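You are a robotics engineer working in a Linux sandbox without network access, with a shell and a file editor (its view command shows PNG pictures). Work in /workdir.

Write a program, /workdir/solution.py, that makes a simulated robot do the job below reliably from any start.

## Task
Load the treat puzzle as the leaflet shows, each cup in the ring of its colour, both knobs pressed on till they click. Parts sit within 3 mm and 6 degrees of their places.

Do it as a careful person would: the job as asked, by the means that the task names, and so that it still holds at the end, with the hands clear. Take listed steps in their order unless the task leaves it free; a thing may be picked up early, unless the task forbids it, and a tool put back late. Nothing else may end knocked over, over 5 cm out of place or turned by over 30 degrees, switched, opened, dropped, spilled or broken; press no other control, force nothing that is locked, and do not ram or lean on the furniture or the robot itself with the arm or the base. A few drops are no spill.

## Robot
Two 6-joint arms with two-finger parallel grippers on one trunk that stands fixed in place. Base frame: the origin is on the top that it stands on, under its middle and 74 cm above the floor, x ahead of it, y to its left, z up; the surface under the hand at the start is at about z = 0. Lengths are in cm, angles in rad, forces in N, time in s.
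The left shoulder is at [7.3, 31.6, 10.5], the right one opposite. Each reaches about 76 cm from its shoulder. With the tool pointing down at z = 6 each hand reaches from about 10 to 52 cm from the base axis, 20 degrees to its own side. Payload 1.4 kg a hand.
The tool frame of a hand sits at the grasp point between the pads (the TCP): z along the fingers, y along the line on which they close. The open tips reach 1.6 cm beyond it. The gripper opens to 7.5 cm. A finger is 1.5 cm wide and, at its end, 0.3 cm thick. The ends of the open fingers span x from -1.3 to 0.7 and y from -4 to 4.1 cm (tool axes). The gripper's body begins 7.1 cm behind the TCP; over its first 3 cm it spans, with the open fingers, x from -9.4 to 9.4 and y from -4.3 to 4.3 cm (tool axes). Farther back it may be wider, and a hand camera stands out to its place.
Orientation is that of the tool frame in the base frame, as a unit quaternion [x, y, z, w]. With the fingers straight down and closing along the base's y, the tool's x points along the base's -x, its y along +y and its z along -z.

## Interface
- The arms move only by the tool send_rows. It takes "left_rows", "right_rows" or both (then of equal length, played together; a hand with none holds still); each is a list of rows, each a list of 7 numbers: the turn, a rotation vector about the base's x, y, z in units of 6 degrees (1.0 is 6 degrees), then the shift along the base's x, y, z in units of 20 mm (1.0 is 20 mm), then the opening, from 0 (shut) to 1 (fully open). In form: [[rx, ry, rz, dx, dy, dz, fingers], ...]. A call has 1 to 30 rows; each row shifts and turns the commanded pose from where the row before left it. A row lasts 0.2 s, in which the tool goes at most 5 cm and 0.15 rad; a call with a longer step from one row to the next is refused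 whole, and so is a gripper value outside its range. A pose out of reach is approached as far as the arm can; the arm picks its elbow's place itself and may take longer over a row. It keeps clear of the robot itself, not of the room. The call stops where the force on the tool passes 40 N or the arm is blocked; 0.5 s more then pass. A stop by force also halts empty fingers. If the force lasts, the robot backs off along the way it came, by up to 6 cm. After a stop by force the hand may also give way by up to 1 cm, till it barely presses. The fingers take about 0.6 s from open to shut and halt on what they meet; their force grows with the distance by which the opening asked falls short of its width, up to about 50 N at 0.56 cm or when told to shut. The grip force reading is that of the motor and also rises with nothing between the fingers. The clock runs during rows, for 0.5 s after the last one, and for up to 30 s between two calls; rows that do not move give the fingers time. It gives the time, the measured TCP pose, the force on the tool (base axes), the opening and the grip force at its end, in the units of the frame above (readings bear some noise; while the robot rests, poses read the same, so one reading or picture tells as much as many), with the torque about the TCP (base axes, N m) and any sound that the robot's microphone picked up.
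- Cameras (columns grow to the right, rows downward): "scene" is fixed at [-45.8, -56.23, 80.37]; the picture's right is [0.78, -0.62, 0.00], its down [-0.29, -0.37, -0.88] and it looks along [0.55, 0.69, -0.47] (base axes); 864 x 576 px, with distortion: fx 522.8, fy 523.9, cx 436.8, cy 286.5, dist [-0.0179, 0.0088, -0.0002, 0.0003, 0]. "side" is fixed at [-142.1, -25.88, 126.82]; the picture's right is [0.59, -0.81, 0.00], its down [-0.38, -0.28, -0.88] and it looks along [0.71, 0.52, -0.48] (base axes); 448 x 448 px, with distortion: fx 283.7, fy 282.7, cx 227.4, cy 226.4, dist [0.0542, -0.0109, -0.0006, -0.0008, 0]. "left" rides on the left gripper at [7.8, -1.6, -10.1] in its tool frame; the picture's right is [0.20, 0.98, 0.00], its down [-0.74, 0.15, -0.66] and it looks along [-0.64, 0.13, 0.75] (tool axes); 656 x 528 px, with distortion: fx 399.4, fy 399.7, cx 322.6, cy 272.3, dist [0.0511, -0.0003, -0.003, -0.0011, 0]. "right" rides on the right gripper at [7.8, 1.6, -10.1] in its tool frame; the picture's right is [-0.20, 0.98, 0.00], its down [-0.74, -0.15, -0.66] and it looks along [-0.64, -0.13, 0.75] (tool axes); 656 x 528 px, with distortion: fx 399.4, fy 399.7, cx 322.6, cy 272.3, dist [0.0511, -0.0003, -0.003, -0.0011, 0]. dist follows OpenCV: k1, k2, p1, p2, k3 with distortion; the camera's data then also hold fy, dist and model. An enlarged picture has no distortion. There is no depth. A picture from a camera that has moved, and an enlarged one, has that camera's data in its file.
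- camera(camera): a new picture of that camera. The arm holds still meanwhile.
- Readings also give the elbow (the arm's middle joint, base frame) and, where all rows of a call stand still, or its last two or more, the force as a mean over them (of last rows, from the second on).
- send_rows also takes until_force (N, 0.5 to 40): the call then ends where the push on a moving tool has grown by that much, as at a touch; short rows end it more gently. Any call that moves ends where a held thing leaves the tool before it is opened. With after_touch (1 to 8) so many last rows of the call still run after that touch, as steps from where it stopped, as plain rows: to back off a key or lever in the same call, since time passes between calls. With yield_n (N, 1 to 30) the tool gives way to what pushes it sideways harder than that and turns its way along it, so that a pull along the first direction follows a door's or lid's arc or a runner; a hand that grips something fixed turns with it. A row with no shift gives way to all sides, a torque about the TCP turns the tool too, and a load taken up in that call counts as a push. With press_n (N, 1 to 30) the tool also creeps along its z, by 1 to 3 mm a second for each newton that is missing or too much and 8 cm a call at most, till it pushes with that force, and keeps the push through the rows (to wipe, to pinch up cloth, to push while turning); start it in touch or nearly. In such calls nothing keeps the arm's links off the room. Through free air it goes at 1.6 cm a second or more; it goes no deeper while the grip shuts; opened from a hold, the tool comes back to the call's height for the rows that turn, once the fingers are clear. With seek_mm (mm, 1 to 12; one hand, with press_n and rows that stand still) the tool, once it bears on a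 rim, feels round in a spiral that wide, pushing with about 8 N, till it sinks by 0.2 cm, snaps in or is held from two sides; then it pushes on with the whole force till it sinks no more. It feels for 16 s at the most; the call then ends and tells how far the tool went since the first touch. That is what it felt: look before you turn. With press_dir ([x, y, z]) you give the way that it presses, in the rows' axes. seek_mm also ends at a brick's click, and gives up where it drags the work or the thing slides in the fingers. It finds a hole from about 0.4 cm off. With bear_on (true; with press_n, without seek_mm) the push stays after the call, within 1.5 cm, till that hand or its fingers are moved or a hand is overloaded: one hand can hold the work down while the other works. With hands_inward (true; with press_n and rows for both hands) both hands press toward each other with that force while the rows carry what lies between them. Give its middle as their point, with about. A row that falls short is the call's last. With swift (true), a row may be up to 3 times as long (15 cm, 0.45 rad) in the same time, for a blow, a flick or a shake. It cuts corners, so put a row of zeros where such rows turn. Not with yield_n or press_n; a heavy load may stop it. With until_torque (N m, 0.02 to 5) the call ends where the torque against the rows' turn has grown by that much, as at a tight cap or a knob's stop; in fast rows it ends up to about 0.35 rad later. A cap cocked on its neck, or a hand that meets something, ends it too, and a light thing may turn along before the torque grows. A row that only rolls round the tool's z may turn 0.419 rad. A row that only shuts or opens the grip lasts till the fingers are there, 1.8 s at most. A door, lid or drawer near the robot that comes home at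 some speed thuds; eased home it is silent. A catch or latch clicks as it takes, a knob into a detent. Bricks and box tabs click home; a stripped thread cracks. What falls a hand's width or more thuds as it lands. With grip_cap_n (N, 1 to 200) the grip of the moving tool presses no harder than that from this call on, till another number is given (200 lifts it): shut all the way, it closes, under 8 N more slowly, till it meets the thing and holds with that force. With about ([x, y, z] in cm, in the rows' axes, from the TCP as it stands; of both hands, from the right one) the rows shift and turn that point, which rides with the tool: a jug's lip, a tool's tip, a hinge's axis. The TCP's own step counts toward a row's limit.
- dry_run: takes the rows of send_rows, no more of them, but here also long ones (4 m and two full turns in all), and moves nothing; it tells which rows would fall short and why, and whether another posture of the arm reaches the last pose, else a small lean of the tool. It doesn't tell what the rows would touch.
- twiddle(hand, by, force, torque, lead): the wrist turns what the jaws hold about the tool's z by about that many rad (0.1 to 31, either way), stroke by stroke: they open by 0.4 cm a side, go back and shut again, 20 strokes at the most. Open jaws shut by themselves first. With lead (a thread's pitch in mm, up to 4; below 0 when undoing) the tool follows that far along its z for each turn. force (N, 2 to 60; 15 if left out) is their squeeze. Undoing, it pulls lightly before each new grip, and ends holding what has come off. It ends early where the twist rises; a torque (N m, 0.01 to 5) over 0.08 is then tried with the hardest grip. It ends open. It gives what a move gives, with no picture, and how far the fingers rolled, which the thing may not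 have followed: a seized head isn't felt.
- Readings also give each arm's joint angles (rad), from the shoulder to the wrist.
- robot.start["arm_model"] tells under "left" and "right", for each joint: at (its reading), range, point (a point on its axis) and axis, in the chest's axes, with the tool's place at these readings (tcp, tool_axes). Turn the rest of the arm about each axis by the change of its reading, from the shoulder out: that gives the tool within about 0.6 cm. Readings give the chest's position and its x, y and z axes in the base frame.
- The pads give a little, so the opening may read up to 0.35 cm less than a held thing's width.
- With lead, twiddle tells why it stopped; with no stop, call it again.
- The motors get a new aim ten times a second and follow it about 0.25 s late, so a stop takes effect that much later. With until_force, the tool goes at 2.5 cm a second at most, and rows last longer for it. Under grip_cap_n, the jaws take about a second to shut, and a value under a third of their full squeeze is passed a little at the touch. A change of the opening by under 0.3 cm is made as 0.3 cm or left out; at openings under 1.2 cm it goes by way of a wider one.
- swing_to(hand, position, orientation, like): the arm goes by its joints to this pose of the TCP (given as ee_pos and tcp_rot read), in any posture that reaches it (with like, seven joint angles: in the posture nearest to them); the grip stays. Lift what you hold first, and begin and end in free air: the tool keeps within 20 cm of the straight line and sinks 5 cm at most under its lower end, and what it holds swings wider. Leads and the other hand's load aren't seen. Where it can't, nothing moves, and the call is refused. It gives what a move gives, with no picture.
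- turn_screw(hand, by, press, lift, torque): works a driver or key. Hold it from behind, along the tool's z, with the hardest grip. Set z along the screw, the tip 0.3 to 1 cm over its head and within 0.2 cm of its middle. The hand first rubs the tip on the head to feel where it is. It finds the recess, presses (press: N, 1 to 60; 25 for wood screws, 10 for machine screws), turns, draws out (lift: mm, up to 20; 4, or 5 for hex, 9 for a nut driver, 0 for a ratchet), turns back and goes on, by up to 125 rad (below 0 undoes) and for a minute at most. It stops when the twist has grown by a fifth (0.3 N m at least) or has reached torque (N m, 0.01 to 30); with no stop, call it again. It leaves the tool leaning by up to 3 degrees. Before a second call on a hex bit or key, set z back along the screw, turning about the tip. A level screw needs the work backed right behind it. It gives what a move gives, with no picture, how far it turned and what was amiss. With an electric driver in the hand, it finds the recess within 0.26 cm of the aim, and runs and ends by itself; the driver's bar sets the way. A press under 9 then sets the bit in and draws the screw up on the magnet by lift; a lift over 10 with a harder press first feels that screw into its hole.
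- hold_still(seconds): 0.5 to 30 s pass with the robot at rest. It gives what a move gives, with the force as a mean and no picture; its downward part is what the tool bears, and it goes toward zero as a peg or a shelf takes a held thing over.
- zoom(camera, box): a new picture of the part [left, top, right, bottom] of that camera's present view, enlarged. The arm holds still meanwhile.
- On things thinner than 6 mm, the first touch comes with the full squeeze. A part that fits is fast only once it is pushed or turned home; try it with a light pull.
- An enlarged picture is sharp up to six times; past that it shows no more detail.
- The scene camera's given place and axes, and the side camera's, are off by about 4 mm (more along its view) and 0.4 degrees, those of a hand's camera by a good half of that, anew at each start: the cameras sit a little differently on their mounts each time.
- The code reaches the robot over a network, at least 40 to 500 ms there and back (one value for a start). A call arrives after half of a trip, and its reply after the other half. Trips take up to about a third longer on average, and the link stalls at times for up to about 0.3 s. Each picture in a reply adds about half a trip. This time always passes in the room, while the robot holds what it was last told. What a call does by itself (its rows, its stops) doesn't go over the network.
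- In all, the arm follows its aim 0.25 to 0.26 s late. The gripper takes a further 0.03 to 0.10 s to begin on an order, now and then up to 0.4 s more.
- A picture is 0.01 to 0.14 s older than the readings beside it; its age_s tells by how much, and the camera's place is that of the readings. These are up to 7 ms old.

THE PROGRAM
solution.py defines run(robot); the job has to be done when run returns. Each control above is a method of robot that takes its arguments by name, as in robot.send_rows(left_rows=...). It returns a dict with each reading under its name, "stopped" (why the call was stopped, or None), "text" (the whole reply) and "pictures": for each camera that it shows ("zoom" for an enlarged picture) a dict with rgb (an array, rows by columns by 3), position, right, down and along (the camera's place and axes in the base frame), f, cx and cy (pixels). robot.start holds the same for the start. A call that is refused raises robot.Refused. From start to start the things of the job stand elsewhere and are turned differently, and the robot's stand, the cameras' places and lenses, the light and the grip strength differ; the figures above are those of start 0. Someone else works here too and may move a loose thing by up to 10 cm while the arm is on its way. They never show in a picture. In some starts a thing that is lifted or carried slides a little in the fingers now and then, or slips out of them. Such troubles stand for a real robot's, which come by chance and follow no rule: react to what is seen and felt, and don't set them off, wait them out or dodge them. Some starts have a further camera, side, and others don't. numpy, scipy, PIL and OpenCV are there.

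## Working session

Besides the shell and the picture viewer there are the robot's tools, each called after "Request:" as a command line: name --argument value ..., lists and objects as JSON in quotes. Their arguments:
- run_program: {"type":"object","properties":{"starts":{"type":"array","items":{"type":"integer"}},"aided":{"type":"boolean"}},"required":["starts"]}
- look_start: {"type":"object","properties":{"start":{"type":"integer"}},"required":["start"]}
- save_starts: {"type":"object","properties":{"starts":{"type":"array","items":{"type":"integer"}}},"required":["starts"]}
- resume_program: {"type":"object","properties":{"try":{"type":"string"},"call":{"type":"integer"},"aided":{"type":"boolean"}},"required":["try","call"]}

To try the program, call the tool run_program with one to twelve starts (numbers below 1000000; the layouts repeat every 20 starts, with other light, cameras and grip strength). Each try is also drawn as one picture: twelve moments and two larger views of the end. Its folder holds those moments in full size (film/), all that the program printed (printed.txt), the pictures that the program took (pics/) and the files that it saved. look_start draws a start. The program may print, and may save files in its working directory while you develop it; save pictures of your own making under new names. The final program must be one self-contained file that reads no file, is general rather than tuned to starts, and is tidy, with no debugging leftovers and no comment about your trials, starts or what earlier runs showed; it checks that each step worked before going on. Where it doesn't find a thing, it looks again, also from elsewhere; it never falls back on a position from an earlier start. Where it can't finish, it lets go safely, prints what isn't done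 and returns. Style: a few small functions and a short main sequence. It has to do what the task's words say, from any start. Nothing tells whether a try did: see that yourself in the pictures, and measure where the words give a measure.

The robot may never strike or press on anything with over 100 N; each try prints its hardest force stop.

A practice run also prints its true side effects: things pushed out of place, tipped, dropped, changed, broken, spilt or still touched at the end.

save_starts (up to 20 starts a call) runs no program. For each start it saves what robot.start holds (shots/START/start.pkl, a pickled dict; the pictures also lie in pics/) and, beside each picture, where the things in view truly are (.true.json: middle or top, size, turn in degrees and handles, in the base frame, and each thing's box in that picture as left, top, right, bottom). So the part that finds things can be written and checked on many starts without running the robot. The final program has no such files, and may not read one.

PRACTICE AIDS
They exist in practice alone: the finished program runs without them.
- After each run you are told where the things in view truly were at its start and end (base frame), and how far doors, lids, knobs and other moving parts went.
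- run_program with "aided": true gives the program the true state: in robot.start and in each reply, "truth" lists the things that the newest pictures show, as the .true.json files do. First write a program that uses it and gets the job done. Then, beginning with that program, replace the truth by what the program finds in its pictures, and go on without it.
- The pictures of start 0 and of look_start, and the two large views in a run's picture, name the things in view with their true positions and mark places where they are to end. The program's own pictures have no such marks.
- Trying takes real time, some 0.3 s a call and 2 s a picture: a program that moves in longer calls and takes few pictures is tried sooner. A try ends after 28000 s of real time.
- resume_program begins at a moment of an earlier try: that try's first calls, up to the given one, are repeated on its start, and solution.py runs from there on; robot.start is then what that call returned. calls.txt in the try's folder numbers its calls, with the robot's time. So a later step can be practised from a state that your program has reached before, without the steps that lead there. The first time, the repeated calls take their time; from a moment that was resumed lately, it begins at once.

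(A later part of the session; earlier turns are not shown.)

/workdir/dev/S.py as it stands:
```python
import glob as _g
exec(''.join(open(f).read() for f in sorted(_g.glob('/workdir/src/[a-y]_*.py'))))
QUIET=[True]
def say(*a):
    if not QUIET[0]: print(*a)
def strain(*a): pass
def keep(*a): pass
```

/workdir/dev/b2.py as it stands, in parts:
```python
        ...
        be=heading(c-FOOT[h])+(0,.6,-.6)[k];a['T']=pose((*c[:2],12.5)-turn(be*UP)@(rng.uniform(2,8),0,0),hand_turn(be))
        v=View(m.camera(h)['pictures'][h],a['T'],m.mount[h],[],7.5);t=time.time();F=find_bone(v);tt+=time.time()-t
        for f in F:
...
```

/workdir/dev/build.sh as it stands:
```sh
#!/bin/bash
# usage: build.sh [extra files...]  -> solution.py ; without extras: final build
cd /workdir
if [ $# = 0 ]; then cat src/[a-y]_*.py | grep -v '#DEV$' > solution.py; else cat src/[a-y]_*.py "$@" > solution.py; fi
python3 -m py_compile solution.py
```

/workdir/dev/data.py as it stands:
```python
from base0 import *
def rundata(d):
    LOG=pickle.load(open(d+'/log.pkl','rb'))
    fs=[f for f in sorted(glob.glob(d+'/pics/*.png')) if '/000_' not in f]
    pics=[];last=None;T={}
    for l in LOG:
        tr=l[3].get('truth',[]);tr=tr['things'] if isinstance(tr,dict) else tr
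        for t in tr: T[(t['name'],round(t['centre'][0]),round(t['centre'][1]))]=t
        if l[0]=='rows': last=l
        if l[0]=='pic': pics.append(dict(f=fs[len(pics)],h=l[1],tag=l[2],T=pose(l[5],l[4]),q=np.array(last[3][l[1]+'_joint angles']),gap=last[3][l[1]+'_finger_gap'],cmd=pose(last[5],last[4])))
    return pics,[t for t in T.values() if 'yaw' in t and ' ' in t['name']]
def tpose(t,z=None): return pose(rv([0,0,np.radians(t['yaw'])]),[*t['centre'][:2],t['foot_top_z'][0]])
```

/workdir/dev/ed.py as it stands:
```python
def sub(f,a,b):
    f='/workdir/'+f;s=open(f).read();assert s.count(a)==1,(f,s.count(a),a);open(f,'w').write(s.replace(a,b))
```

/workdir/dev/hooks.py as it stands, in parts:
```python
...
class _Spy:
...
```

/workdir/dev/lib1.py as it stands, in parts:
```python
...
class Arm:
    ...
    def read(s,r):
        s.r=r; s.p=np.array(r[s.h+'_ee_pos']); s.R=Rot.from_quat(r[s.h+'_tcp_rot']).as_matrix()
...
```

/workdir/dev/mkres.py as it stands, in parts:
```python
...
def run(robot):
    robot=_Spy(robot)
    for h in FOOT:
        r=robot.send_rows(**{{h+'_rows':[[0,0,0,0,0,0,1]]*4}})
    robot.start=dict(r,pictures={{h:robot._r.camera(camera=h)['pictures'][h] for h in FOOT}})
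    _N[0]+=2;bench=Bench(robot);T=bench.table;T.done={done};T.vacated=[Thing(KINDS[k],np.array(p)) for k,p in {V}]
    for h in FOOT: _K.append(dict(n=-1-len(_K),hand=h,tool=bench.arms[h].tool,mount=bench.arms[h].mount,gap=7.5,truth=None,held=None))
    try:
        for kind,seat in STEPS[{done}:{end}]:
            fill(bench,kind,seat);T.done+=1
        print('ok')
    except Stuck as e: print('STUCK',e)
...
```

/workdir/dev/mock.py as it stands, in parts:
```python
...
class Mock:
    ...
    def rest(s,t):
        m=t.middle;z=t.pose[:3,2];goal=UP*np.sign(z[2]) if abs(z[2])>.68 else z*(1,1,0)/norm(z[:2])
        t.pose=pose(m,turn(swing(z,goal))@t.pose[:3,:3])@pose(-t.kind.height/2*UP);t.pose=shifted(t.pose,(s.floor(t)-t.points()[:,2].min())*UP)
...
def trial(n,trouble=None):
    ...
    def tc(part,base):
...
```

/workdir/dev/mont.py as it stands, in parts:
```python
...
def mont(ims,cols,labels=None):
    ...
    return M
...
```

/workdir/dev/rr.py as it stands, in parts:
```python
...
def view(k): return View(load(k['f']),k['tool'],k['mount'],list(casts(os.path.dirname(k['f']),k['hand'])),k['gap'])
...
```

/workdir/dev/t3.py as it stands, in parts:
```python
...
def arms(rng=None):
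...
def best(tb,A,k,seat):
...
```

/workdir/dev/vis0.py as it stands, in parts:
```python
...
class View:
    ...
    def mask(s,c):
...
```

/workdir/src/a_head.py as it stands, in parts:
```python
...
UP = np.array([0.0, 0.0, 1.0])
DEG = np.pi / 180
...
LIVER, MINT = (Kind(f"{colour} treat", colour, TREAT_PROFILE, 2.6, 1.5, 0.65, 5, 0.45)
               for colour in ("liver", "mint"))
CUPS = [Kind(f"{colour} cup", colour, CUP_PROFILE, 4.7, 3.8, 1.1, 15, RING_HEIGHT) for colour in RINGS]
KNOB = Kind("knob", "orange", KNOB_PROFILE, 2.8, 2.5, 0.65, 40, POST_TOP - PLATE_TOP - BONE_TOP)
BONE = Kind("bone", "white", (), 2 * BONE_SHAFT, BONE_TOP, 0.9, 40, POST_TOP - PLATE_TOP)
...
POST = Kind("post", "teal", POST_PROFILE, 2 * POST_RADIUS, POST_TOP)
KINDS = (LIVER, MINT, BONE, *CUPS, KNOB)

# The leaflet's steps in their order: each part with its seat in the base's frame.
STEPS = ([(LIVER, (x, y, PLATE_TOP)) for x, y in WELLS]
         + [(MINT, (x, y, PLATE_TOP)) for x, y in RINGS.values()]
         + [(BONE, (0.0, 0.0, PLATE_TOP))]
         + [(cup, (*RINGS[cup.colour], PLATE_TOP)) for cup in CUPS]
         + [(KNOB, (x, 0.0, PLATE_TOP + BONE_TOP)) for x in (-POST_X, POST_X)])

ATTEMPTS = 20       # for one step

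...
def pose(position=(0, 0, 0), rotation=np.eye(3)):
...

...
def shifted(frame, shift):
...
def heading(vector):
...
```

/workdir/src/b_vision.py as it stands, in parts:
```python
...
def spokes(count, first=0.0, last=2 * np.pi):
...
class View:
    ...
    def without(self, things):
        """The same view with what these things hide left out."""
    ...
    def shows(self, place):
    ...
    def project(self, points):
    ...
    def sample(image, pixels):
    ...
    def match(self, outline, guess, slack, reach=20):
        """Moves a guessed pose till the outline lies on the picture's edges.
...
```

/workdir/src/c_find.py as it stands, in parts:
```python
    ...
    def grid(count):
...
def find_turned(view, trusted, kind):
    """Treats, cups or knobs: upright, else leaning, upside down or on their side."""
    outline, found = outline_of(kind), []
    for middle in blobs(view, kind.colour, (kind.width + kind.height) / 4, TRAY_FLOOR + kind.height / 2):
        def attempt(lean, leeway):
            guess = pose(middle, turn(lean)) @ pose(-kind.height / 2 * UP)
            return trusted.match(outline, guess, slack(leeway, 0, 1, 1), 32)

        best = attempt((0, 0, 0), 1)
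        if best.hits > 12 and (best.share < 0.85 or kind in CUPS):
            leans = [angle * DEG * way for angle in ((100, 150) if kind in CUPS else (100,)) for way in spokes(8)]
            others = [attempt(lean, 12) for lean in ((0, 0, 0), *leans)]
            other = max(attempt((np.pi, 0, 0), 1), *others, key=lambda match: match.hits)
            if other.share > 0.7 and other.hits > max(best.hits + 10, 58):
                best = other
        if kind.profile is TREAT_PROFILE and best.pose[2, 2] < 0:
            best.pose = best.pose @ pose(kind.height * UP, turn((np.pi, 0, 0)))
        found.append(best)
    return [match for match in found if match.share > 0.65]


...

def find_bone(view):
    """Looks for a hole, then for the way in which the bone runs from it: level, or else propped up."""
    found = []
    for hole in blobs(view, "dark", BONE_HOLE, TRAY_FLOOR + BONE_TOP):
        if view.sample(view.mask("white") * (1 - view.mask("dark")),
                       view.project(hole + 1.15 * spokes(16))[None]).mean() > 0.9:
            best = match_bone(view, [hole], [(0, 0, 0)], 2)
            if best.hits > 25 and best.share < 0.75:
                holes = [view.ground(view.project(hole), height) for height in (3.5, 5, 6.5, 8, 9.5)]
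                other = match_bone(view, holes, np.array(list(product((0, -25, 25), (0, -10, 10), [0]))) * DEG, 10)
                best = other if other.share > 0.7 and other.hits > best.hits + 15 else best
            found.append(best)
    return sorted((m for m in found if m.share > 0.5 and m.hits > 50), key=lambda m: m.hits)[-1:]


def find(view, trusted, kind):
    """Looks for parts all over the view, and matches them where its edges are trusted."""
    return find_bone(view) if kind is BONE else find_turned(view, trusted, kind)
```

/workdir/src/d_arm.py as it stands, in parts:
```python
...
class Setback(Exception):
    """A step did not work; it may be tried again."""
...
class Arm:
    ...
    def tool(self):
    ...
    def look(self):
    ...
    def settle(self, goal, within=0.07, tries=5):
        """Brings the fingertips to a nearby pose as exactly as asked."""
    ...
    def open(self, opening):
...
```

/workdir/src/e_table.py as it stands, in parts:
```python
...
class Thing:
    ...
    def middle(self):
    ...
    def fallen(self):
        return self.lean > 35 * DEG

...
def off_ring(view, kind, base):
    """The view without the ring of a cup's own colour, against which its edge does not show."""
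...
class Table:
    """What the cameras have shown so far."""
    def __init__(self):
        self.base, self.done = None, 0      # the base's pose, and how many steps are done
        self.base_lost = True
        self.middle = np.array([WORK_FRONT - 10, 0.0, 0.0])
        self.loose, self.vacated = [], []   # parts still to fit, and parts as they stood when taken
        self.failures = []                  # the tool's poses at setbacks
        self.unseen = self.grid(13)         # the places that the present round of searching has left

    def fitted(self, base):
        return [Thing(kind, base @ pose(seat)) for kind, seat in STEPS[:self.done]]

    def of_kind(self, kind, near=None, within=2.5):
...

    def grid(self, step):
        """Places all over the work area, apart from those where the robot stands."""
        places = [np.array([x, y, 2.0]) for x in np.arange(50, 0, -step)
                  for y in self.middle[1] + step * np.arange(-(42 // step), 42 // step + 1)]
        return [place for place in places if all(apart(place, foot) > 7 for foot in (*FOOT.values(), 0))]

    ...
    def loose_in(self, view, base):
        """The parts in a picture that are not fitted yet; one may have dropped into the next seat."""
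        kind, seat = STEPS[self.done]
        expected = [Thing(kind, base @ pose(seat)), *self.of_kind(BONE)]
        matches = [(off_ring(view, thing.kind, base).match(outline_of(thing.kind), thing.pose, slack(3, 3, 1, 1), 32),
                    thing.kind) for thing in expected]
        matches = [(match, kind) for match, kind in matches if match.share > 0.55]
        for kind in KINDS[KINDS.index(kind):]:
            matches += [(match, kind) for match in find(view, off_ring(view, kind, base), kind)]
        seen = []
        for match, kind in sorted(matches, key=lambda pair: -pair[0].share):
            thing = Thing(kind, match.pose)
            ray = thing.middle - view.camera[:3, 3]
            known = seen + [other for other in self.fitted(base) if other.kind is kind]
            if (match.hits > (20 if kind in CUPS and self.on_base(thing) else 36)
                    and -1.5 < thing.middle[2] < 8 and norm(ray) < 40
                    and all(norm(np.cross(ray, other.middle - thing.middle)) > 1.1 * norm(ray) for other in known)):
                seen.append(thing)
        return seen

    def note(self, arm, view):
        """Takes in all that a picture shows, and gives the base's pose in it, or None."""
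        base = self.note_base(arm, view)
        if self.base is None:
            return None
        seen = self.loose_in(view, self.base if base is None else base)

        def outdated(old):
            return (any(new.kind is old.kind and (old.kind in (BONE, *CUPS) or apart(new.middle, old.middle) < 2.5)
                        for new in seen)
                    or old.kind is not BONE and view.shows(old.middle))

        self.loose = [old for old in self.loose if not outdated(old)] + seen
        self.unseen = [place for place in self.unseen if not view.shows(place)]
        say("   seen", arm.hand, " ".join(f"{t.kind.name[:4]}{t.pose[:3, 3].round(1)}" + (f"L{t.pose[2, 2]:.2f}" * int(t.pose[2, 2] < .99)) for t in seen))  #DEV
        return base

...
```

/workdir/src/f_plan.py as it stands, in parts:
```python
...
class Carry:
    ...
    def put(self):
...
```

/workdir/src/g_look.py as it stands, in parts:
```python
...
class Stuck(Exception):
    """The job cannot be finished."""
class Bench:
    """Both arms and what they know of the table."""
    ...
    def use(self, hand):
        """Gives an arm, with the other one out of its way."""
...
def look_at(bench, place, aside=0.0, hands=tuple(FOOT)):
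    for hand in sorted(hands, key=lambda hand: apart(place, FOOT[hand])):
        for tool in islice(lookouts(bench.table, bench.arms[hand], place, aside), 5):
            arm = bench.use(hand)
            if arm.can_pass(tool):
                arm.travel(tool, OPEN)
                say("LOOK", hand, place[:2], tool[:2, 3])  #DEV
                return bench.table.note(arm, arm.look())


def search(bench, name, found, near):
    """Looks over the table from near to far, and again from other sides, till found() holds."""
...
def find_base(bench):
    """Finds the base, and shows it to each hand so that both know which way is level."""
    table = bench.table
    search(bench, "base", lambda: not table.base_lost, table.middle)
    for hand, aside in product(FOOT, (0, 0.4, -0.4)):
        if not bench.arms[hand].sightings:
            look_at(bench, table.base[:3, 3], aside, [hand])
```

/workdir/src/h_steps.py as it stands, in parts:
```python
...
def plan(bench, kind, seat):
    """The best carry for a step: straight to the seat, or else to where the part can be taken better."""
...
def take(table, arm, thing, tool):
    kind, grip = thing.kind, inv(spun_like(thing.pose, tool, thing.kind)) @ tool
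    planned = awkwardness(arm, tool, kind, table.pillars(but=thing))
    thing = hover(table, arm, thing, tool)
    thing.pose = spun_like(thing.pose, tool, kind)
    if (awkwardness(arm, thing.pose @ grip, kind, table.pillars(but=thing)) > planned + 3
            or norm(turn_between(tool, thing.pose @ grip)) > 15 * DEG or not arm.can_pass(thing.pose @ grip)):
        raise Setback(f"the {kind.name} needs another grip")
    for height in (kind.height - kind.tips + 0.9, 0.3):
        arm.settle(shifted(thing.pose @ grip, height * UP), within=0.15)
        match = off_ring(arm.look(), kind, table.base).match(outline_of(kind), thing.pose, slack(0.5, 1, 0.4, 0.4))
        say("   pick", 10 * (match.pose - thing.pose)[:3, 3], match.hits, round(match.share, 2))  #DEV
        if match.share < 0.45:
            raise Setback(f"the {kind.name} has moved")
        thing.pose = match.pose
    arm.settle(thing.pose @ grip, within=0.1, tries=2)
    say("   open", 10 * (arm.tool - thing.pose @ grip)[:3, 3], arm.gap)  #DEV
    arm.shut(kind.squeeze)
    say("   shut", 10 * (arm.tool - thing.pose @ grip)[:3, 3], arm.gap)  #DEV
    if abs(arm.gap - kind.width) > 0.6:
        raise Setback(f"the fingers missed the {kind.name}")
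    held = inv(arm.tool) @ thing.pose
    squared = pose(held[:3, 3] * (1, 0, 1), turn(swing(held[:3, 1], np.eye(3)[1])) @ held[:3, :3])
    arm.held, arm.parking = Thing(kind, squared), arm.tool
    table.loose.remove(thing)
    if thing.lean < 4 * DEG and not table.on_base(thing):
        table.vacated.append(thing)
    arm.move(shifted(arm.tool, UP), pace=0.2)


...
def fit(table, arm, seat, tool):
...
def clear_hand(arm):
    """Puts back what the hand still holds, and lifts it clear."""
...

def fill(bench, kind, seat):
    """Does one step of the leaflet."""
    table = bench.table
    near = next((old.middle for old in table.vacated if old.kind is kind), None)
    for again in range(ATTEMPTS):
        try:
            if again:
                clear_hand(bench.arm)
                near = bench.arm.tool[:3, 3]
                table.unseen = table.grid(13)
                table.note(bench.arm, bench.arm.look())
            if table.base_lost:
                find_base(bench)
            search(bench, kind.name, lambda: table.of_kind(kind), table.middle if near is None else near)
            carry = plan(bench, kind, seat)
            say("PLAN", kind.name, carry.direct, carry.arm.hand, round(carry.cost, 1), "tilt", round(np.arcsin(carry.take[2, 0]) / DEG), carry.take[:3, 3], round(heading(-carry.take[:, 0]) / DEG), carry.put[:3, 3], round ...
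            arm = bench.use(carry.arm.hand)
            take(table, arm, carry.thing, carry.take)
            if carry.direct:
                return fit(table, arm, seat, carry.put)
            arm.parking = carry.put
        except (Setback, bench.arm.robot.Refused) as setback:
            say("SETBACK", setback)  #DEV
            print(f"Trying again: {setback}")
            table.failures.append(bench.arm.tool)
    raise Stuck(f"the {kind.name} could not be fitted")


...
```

```bash
cd /workdir/dev; cat > /tmp/e.py <<'E'
from ed import sub
sub('src/c_find.py','''def find_bone(view):
    """Looks for a hole, then for the way in which the bone runs from it: level, or else propped up."""''','''def find_bone(view, handled):
    """Looks for a hole, then for the way in which the bone runs from it. Once handled, it may lie propped up."""''')
sub('src/c_find.py','if best.hits > 25 and best.share < 0.75:','if handled and best.hits > 25 and best.share < 0.8:')
sub('src/c_find.py','other.share > 0.7 and other.hits > best.hits + 15','other.share > 0.6 and other.hits > best.hits + 12')
sub('src/c_find.py','''def find(view, trusted, kind):
    """Looks for parts all over the view, and matches them where its edges are trusted."""
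    return find_bone(view) if kind is BONE else find_turned(view, trusted, kind)


''','')
sub('src/c_find.py','''    """Treats, cups or knobs: upright, else leaning, upside down or on their side."""''','''    """Treats, cups or knobs, matched where the view's edges are trusted: upright, else lying in any way."""''')
sub('src/e_table.py','return self.lean > 35 * DEG','return self.lean > 35 * DEG and self.kind is not BONE')
sub('src/e_table.py','''        self.base, self.done = None, 0      # the base's pose, and how many steps are done
        self.base_lost = True
''','''        self.todo = list(STEPS)
        self.base, self.base_lost = None, True
''')
sub('src/e_table.py','for kind, seat in STEPS[:self.done]]','for kind, seat in STEPS if (kind, seat) not in self.todo]')
sub('src/e_table.py','kind, seat = STEPS[self.done]','kind, seat = self.todo[0]')
sub('src/e_table.py','''        for kind in KINDS[KINDS.index(kind):]:
            matches += [(match, kind) for match in find(view, off_ring(view, kind, base), kind)]
''','''        for kind in dict(self.todo):
            found = (find_bone(view, handled=any(old.kind is BONE for old in self.vacated)) if kind is BONE
                     else find_turned(view, off_ring(view, kind, base), kind))
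            matches += [(match, kind) for match in found]
''')
sub('src/e_table.py','''    def note(self, arm, view):
''','''    def check_fitted(self, view, base):
        """Reopens a step whose part has gone, so that what lay under it shows."""
        fitted = self.fitted(base)
        for thing, step in zip(fitted, [step for step in STEPS if step not in self.todo]):
            pixels = view.project(thing.middle + 0.7 * spokes(12))[None]
            under = view.mask("teal") + view.mask("mint") * (thing.kind in CUPS)
            covers = [other for other in fitted if other.middle[2] > thing.middle[2] + 0.4]
            if view.sample(under * view.without(covers).clear, pixels).mean() > 0.8:
                self.todo = sorted([step, *self.todo], key=STEPS.index)
                raise Setback(f"a {thing.kind.name} has left its seat")

    def note(self, arm, view):
''')
sub('src/e_table.py','''        seen = self.loose_in(view, self.base if base is None else base)
''','''        if base is not None:
            self.check_fitted(view, base)
        seen = self.loose_in(view, self.base if base is None else base)
''')
s=open('/workdir/src/h_steps.py').read()
a=s.index('def fill(bench, kind, seat):')
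new='''def fill(bench):
    """Does the next step of the leaflet."""
    table = bench.table
    near = next((old.middle for old in table.vacated if old.kind is table.todo[0][0]), None)
    for again in range(ATTEMPTS):
        try:
            if again:
                clear_hand(bench.arm)
                near = bench.arm.tool[:3, 3]
                table.unseen = table.grid(13)
                table.note(bench.arm, bench.arm.look())
            if table.base_lost:
                find_base(bench)
            kind, seat = table.todo[0]
            search(bench, kind.name, lambda: table.of_kind(kind), table.middle if near is None else near)
            carry = plan(bench, kind, seat)
            say("PLAN", kind.name, carry.direct, carry.arm.hand, round(carry.cost, 1), "tilt", round(np.arcsin(carry.take[2, 0]) / DEG), carry.take[:3, 3], round(heading(-carry.take[:, 0]) / DEG), carry.put[:3, 3], round(heading(-carry.put[:, 0]) / DEG), "tilt", round(np.arcsin(carry.put[2, 0]) / DEG))  #DEV
            arm = bench.use(carry.arm.hand)
            take(table, arm, carry.thing, carry.take)
            if carry.direct:
                fit(table, arm, seat, carry.put)
                return table.todo.remove((kind, seat))
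            arm.parking = carry.put
        except (Setback, bench.arm.robot.Refused) as setback:
            say("SETBACK", setback)  #DEV
            print(f"Trying again: {setback}")
            table.failures.append(bench.arm.tool)
    raise Stuck(f"the {table.todo[0][0].name} could not be fitted")


def run(robot):
    robot = _Spy(robot)  #DEV
    bench = Bench(robot)
    try:
        while bench.table.todo and len(bench.table.failures) < SETBACKS:
            fill(bench)
    except Stuck as reason:
        print(f"Stopped: {reason}.")
    for hand, arm in bench.arms.items():
        with suppress(Setback, robot.Refused):
            clear_hand(arm)
            bench.rest(hand)
    left = ", ".join(kind.name for kind, _ in bench.table.todo)
    print(f"Not fitted: {left}." if left else "The puzzle is loaded.")
'''
open('/workdir/src/h_steps.py','w').write(s[:a]+new)
sub('src/a_head.py','ATTEMPTS = 20       # for one step','ATTEMPTS, SETBACKS = 20, 80     # the most for one step, and the most in all')
sub('src/a_head.py','KINDS = (LIVER, MINT, BONE, *CUPS, KNOB)\n','KINDS = (LIVER, MINT, BONE, *CUPS, KNOB)  #DEV\n')
prop='''
Table.done=property(lambda s:STEPS.index(s.todo[0]) if s.todo else 14,lambda s,v:setattr(s,'todo',list(STEPS[v:])))
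def find(v,t,k): return find_bone(v,True) if k is BONE else find_turned(v,t,k)
'''
open('S.py','a').write(prop);open('hooks.py','a').write(prop)
sub('dev/mkres.py','fill(bench,kind,seat);T.done+=1','fill(bench)')
sub('dev/b2.py','find_bone(v)','find_bone(v,True)')
E
PYTHONPATH=. python3 /tmp/e.py
cat > m2.py <<'E'
from mock import *
st={}
def trouble(m,h):
    a=m.a[h]
    if a['held'] and a['held'][0].kind is BONE and 'l' not in st:
        st['l']=1;t=[t for t in m.things if t.kind is LIVER][0];t.pose=m.base@pose((0,-14,0));m.rest(t)
    if a['held'] and a['held'][0].kind is KNOB and 'c' not in st:
        st['c']=1;t=[t for t in m.things if t.kind is CUPS[1]][0];t.pose=m.base@pose((0,-15,0));m.rest(t)
trial(int(sys.argv[1]),trouble)
E
(python3 m2.py 3 > /tmp/o1 2>&1 &  python3 mock.py 0 7 > /tmp/o2 2>&1; wait; cat /tmp/o1 /tmp/o2)
```

```text
The puzzle is loaded.
3 missing ['liver treat', 'yellow cup'] calls 508 pics 115 bumps [('seek', 454, np.float64(0.46)), ('seek', 494, np.float64(0.29))] 50s
The puzzle is loaded.
0 missing ['knob'] calls 539 pics 119 bumps [('seek', 525, np.float64(0.4))] 60s
The puzzle is loaded.
7 missing [] calls 566 pics 127 bumps [('seek', 517, np.float64(0.25)), ('seek', 552, np.float64(0.35))] 56s
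```

```bash
cd /workdir/dev; grep -n "PLAN\|held" /tmp/mock3.log | tail -16 | cut -c1-120; ls /tmp/mp3 | sort -n | tail -12 | tr '\n' ' '; python3 - <<'E'
from util import *
import re
ns=[int(re.match(r'#(\d+)',l)[1]) for l in open('/tmp/mock3.log') if ' held ' in l]
ns=[ns[7],ns[-2],ns[-1]]
cv2.imwrite('/tmp/a.png',mont([cv2.resize(cv2.imread(f'/tmp/mp3/{n}.png'),None,fx=.6,fy=.6) for n in ns],3,ns))
E
```

```text
171:#213 PLAN mint treat True left 1.1 tilt -16 [43.75 28.66  2.56] 0 [36.51 10.2   4.16] -31 tilt -16
179:#227    held [ 0.06 -0.19 -0.04] [ 0.02 -0.01 -0.  ] 43 43 1.0 
195:#252 PLAN bone True right 4.4 tilt -31 [ 38.59 -16.65   3.39] 87 [30.39 14.07  4.43] 89 tilt -31
203:#266    held [-0.08  0.01  0.44] [-0.02  0.03  0.53] 111 111 0.99 
233:#296 PLAN red cup True left 2.4 tilt -24 [ 31.11 -12.25   3.75] -60 [24.62 18.75  4.63] -30 tilt -24
239:#309    held [ 0.   -0.15  0.01] [0.06 0.01 0.01] 49 49 1.0 
256:#324 PLAN yellow cup True right 0.9 tilt -16 [ 30.17 -20.86   3.7 ] 15 [23.38  9.78  4.61] 44 tilt -16
262:#338    held [ 0.09  0.08 -0.06] [-0.11  0.05  0.02] 46 46 0.94 
281:#355 PLAN blue cup True left 1.9 tilt -24 [ 23.4  -12.04   3.77] -60 [37.77 19.1   4.63] -30 tilt -24
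287:#369    held [ 0.01 -0.16 -0.01] [ 0.04 -0.02  0.02] 51 51 1.0 
315:#395 PLAN purple cup True left 2.1 tilt -24 [ 14.11 -15.77   3.01] -75 [37.6   9.82  4.63] -29 tilt -24
321:#410    held [ 0.03 -0.13 -0.03] [ 0.03 -0.02  0.03] 50 50 1.0 
341:#428 PLAN knob True left 0.2 tilt -8 [23.25 39.98  3.2 ] 30 [30.43 23.56  6.72] -31 tilt -8
347:#441    held [-0.09 -0.07  0.03] [-0.01  0.01 -0.01] 39 39 1.0 
367:#463 PLAN knob True left 0.9 tilt -16 [30.37 43.48  3.27] 30 [29.74  5.99  6.76] -16 tilt -16
373:#477    held [-0.27 -0.18  0.26] [ 0.02 -0.04  0.  ] 41 41 1.0 
433.png 435.png 441.png 443.png 445.png 465.png 469.png 471.png 477.png 479.png 481.png 484.png 
```

View /tmp/a.png

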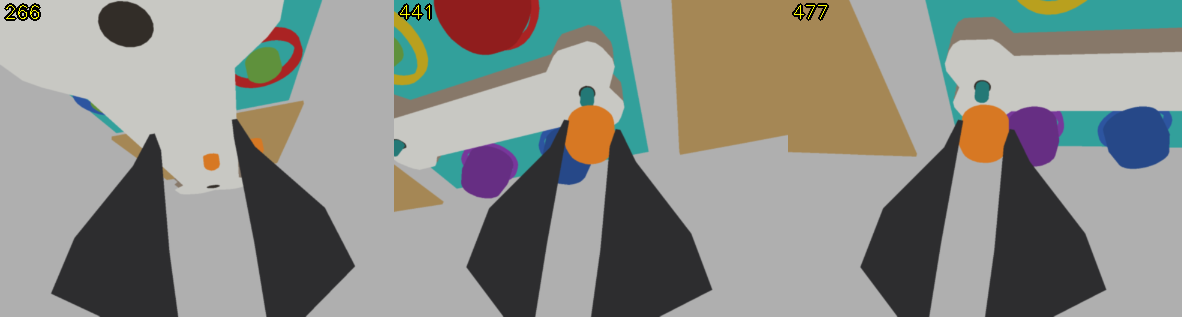

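```bash
cd /workdir/dev; cat > /tmp/e.py <<'E'
from ed import sub
sub('src/a_head.py','ATTEMPTS, SETBACKS = 20, 80     # the most for one step, and the most in all','ATTEMPTS = 20       # for one step')
sub('src/a_head.py','import re\n','import re\nfrom collections import Counter\n')
sub('src/e_table.py','''        kind, seat = self.todo[0]
        expected = [Thing(kind, base @ pose(seat)), *self.of_kind(BONE)]
''','''        expected = [Thing(kind, base @ pose(seat)) for kind, seat in self.todo[:1]] + self.of_kind(BONE)
''')
sub('src/g_look.py','''                return bench.table.note(arm, arm.look())
''','''                bench.table.note(arm, view := arm.look())
                return view
''')
sub('src/g_look.py','''            look_at(bench, table.base[:3, 3], aside, [hand])

''','''            look_at(bench, table.base[:3, 3], aside, [hand])


def inspect(bench):
    """Looks at every fitted part, so that one that has gone is noticed."""
    places = [thing.middle for thing in bench.table.fitted(bench.table.base)] + [bench.table.base[:3, 3]]
    while places:
        if view := look_at(bench, places.pop()):
            places = [place for place in places if not view.shows(place)]

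''')
sub('src/h_steps.py','''    for height in (kind.height - kind.tips + 0.9, 0.3):
        arm.settle(shifted(thing.pose @ grip, height * UP), within=0.15)
''','''    along_pads = UP - tool[2, 1] * tool[:3, 1]
    for height in (kind.height - kind.tips + 0.9, 0.3):
        arm.settle(shifted(thing.pose @ grip, height * along_pads), within=0.15)
''')
s=open('/workdir/src/h_steps.py').read()
a=s.index('def fill(bench):')
new='''def recover(bench):
    """Empties the hand, and looks at how things lie now."""
    clear_hand(bench.arm)
    bench.table.unseen = bench.table.grid(13)
    bench.table.note(bench.arm, bench.arm.look())


def advance(bench, kind, seat, near):
    """Finds a step's part and moves it: into its seat, or else to where it can be taken better."""
    table = bench.table
    if table.base_lost:
        find_base(bench)
    search(bench, kind.name, lambda: table.of_kind(kind), table.stock_of(kind) if near is None else near)
    carry = plan(bench, kind, seat)
    say("PLAN", kind.name, carry.direct, carry.arm.hand, round(carry.cost, 1), "tilt", round(np.arcsin(carry.take[2, 0]) / DEG), carry.take[:3, 3], round(heading(-carry.take[:, 0]) / DEG), carry.put[:3, 3], round(heading(-carry.put[:, 0]) / DEG), "tilt", round(np.arcsin(carry.put[2, 0]) / DEG))  #DEV
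    arm = bench.use(carry.arm.hand)
    take(table, arm, carry.thing, carry.take)
    if not carry.direct:
        arm.parking = carry.put
        return
    fit(table, arm, seat, carry.put)
    table.todo.remove((kind, seat))
    if not table.todo or table.todo[0][0] is BONE:
        inspect(bench)


def load(bench):
    """Works through the leaflet, and tries a step again after a setback."""
    table, tries = bench.table, Counter()
    while table.todo:
        step = kind, seat = table.todo[0]
        if (again := tries[step]) == ATTEMPTS:
            raise Stuck(f"the {kind.name} could not be fitted")
        tries[step] += 1
        try:
            if again:
                recover(bench)
            advance(bench, kind, seat, bench.arm.tool[:3, 3] if again else None)
        except (Setback, bench.arm.robot.Refused) as setback:
            say("SETBACK", setback)  #DEV
            print(f"Trying again: {setback}")
            table.failures.append(bench.arm.tool)


def run(robot):
    robot = _Spy(robot)  #DEV
    bench = Bench(robot)
    try:
        load(bench)
        print("The puzzle is loaded.")
    except Stuck as reason:
        print(f"Stopped: {reason}. Not fitted:", ", ".join(kind.name for kind, _ in bench.table.todo))
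    for hand, arm in bench.arms.items():
        with suppress(Setback, robot.Refused):
            clear_hand(arm)
            bench.rest(hand)
'''
open('/workdir/src/h_steps.py','w').write(s[:a]+new)
sub('src/e_table.py','''    def grid(self, step):''','''    def stock_of(self, kind):
        """Where to begin looking for such a part."""
        return next((old.middle for old in self.vacated if old.kind is kind), self.middle)

    def grid(self, step):''')
sub('dev/mkres.py','''        for kind,seat in STEPS[{done}:{end}]:
            fill(bench)
''','''        global advance
        _adv=advance
        def advance(b,k,s,n):
            if T.done>={end}: raise Stuck('ok, end of test')
            _adv(b,k,s,n)
        load(bench)
''')
E
PYTHONPATH=. python3 /tmp/e.py
(python3 m2.py 3 > /tmp/o1 2>&1 &  python3 mock.py 11 > /tmp/o2 2>&1; wait; cat /tmp/o1 /tmp/o2); grep -c LOOK /tmp/mock11.log;  grep "LOOK\|PLAN" /tmp/mock11.log | cut -c1-60 | tail -22
```

```text
Trying again: a yellow cup has left its seat
The puzzle is loaded.
3 missing ['liver treat'] calls 566 pics 134 bumps [('seek', 463, np.float64(0.37)), ('seek', 500, np.float64(0.31))] 60s
The puzzle is loaded.
11 missing [] calls 499 pics 115 bumps [('seek', 437, np.float64(0.3)), ('seek', 475, np.float64(0.35))] 49s
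11
#18 LOOK left [24.  26.7] [21.9 23.3]
#21 PLAN liver treat True left 0.1 tilt 0 [28.  34.   3.4] 1
#52 PLAN liver treat True left 0.1 tilt 0 [23.8 35.5  3.3] 1
#88 PLAN liver treat True left 0.3 tilt 0 [44.7 20.   2.4] 7
#119 PLAN mint treat True left 0.2 tilt 0 [23.8 43.1  3.2] 3
#147 PLAN mint treat True left -0.1 tilt 0 [33.4 42.2  3.2] 
#176 PLAN mint treat True left 0.0 tilt 0 [40.1 35.7  3.2] 7
#205 PLAN mint treat True left 0.0 tilt 0 [41.7 43.6  3.4] 7
#232 LOOK left [21.6 13.5] [18.8 16.4]
#236 LOOK right [15.2 18.5] [20.   7.5]
#239 PLAN bone True right 2.0 tilt -16 [ 38.6 -16.1   3.3] 9
#280 PLAN red cup True right 1.0 tilt -16 [ 31.1 -20.6   3.6
#311 LOOK left [50.  13.7] [31.2 20.7]
#315 LOOK right [ 11.  -12.3] [ 14.2 -14.7]
#319 PLAN yellow cup True left 0.8 tilt -8 [ 10.4 -14.5   3.
#350 PLAN blue cup True right 0.2 tilt -8 [ 26.5 -15.    3.7
#378 PLAN purple cup True right 2.0 tilt -24 [ 22.9 -21.7   
#408 PLAN knob True left 0.1 tilt 0 [26.4 49.1  3.1] 45 [20.
#446 PLAN knob True left 0.1 tilt -8 [37.1 50.3  3.2] 60 [22
#484 LOOK left [21.4 13.9] [18.7 16.8]
#487 LOOK left [20.9  5.1] [18.9  8.6]
#491 LOOK right [15.1 18.9] [20.   7.9]
```

```bash
cd /workdir; dev/build.sh dev/hooks.py && echo built
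```

```text
built
```

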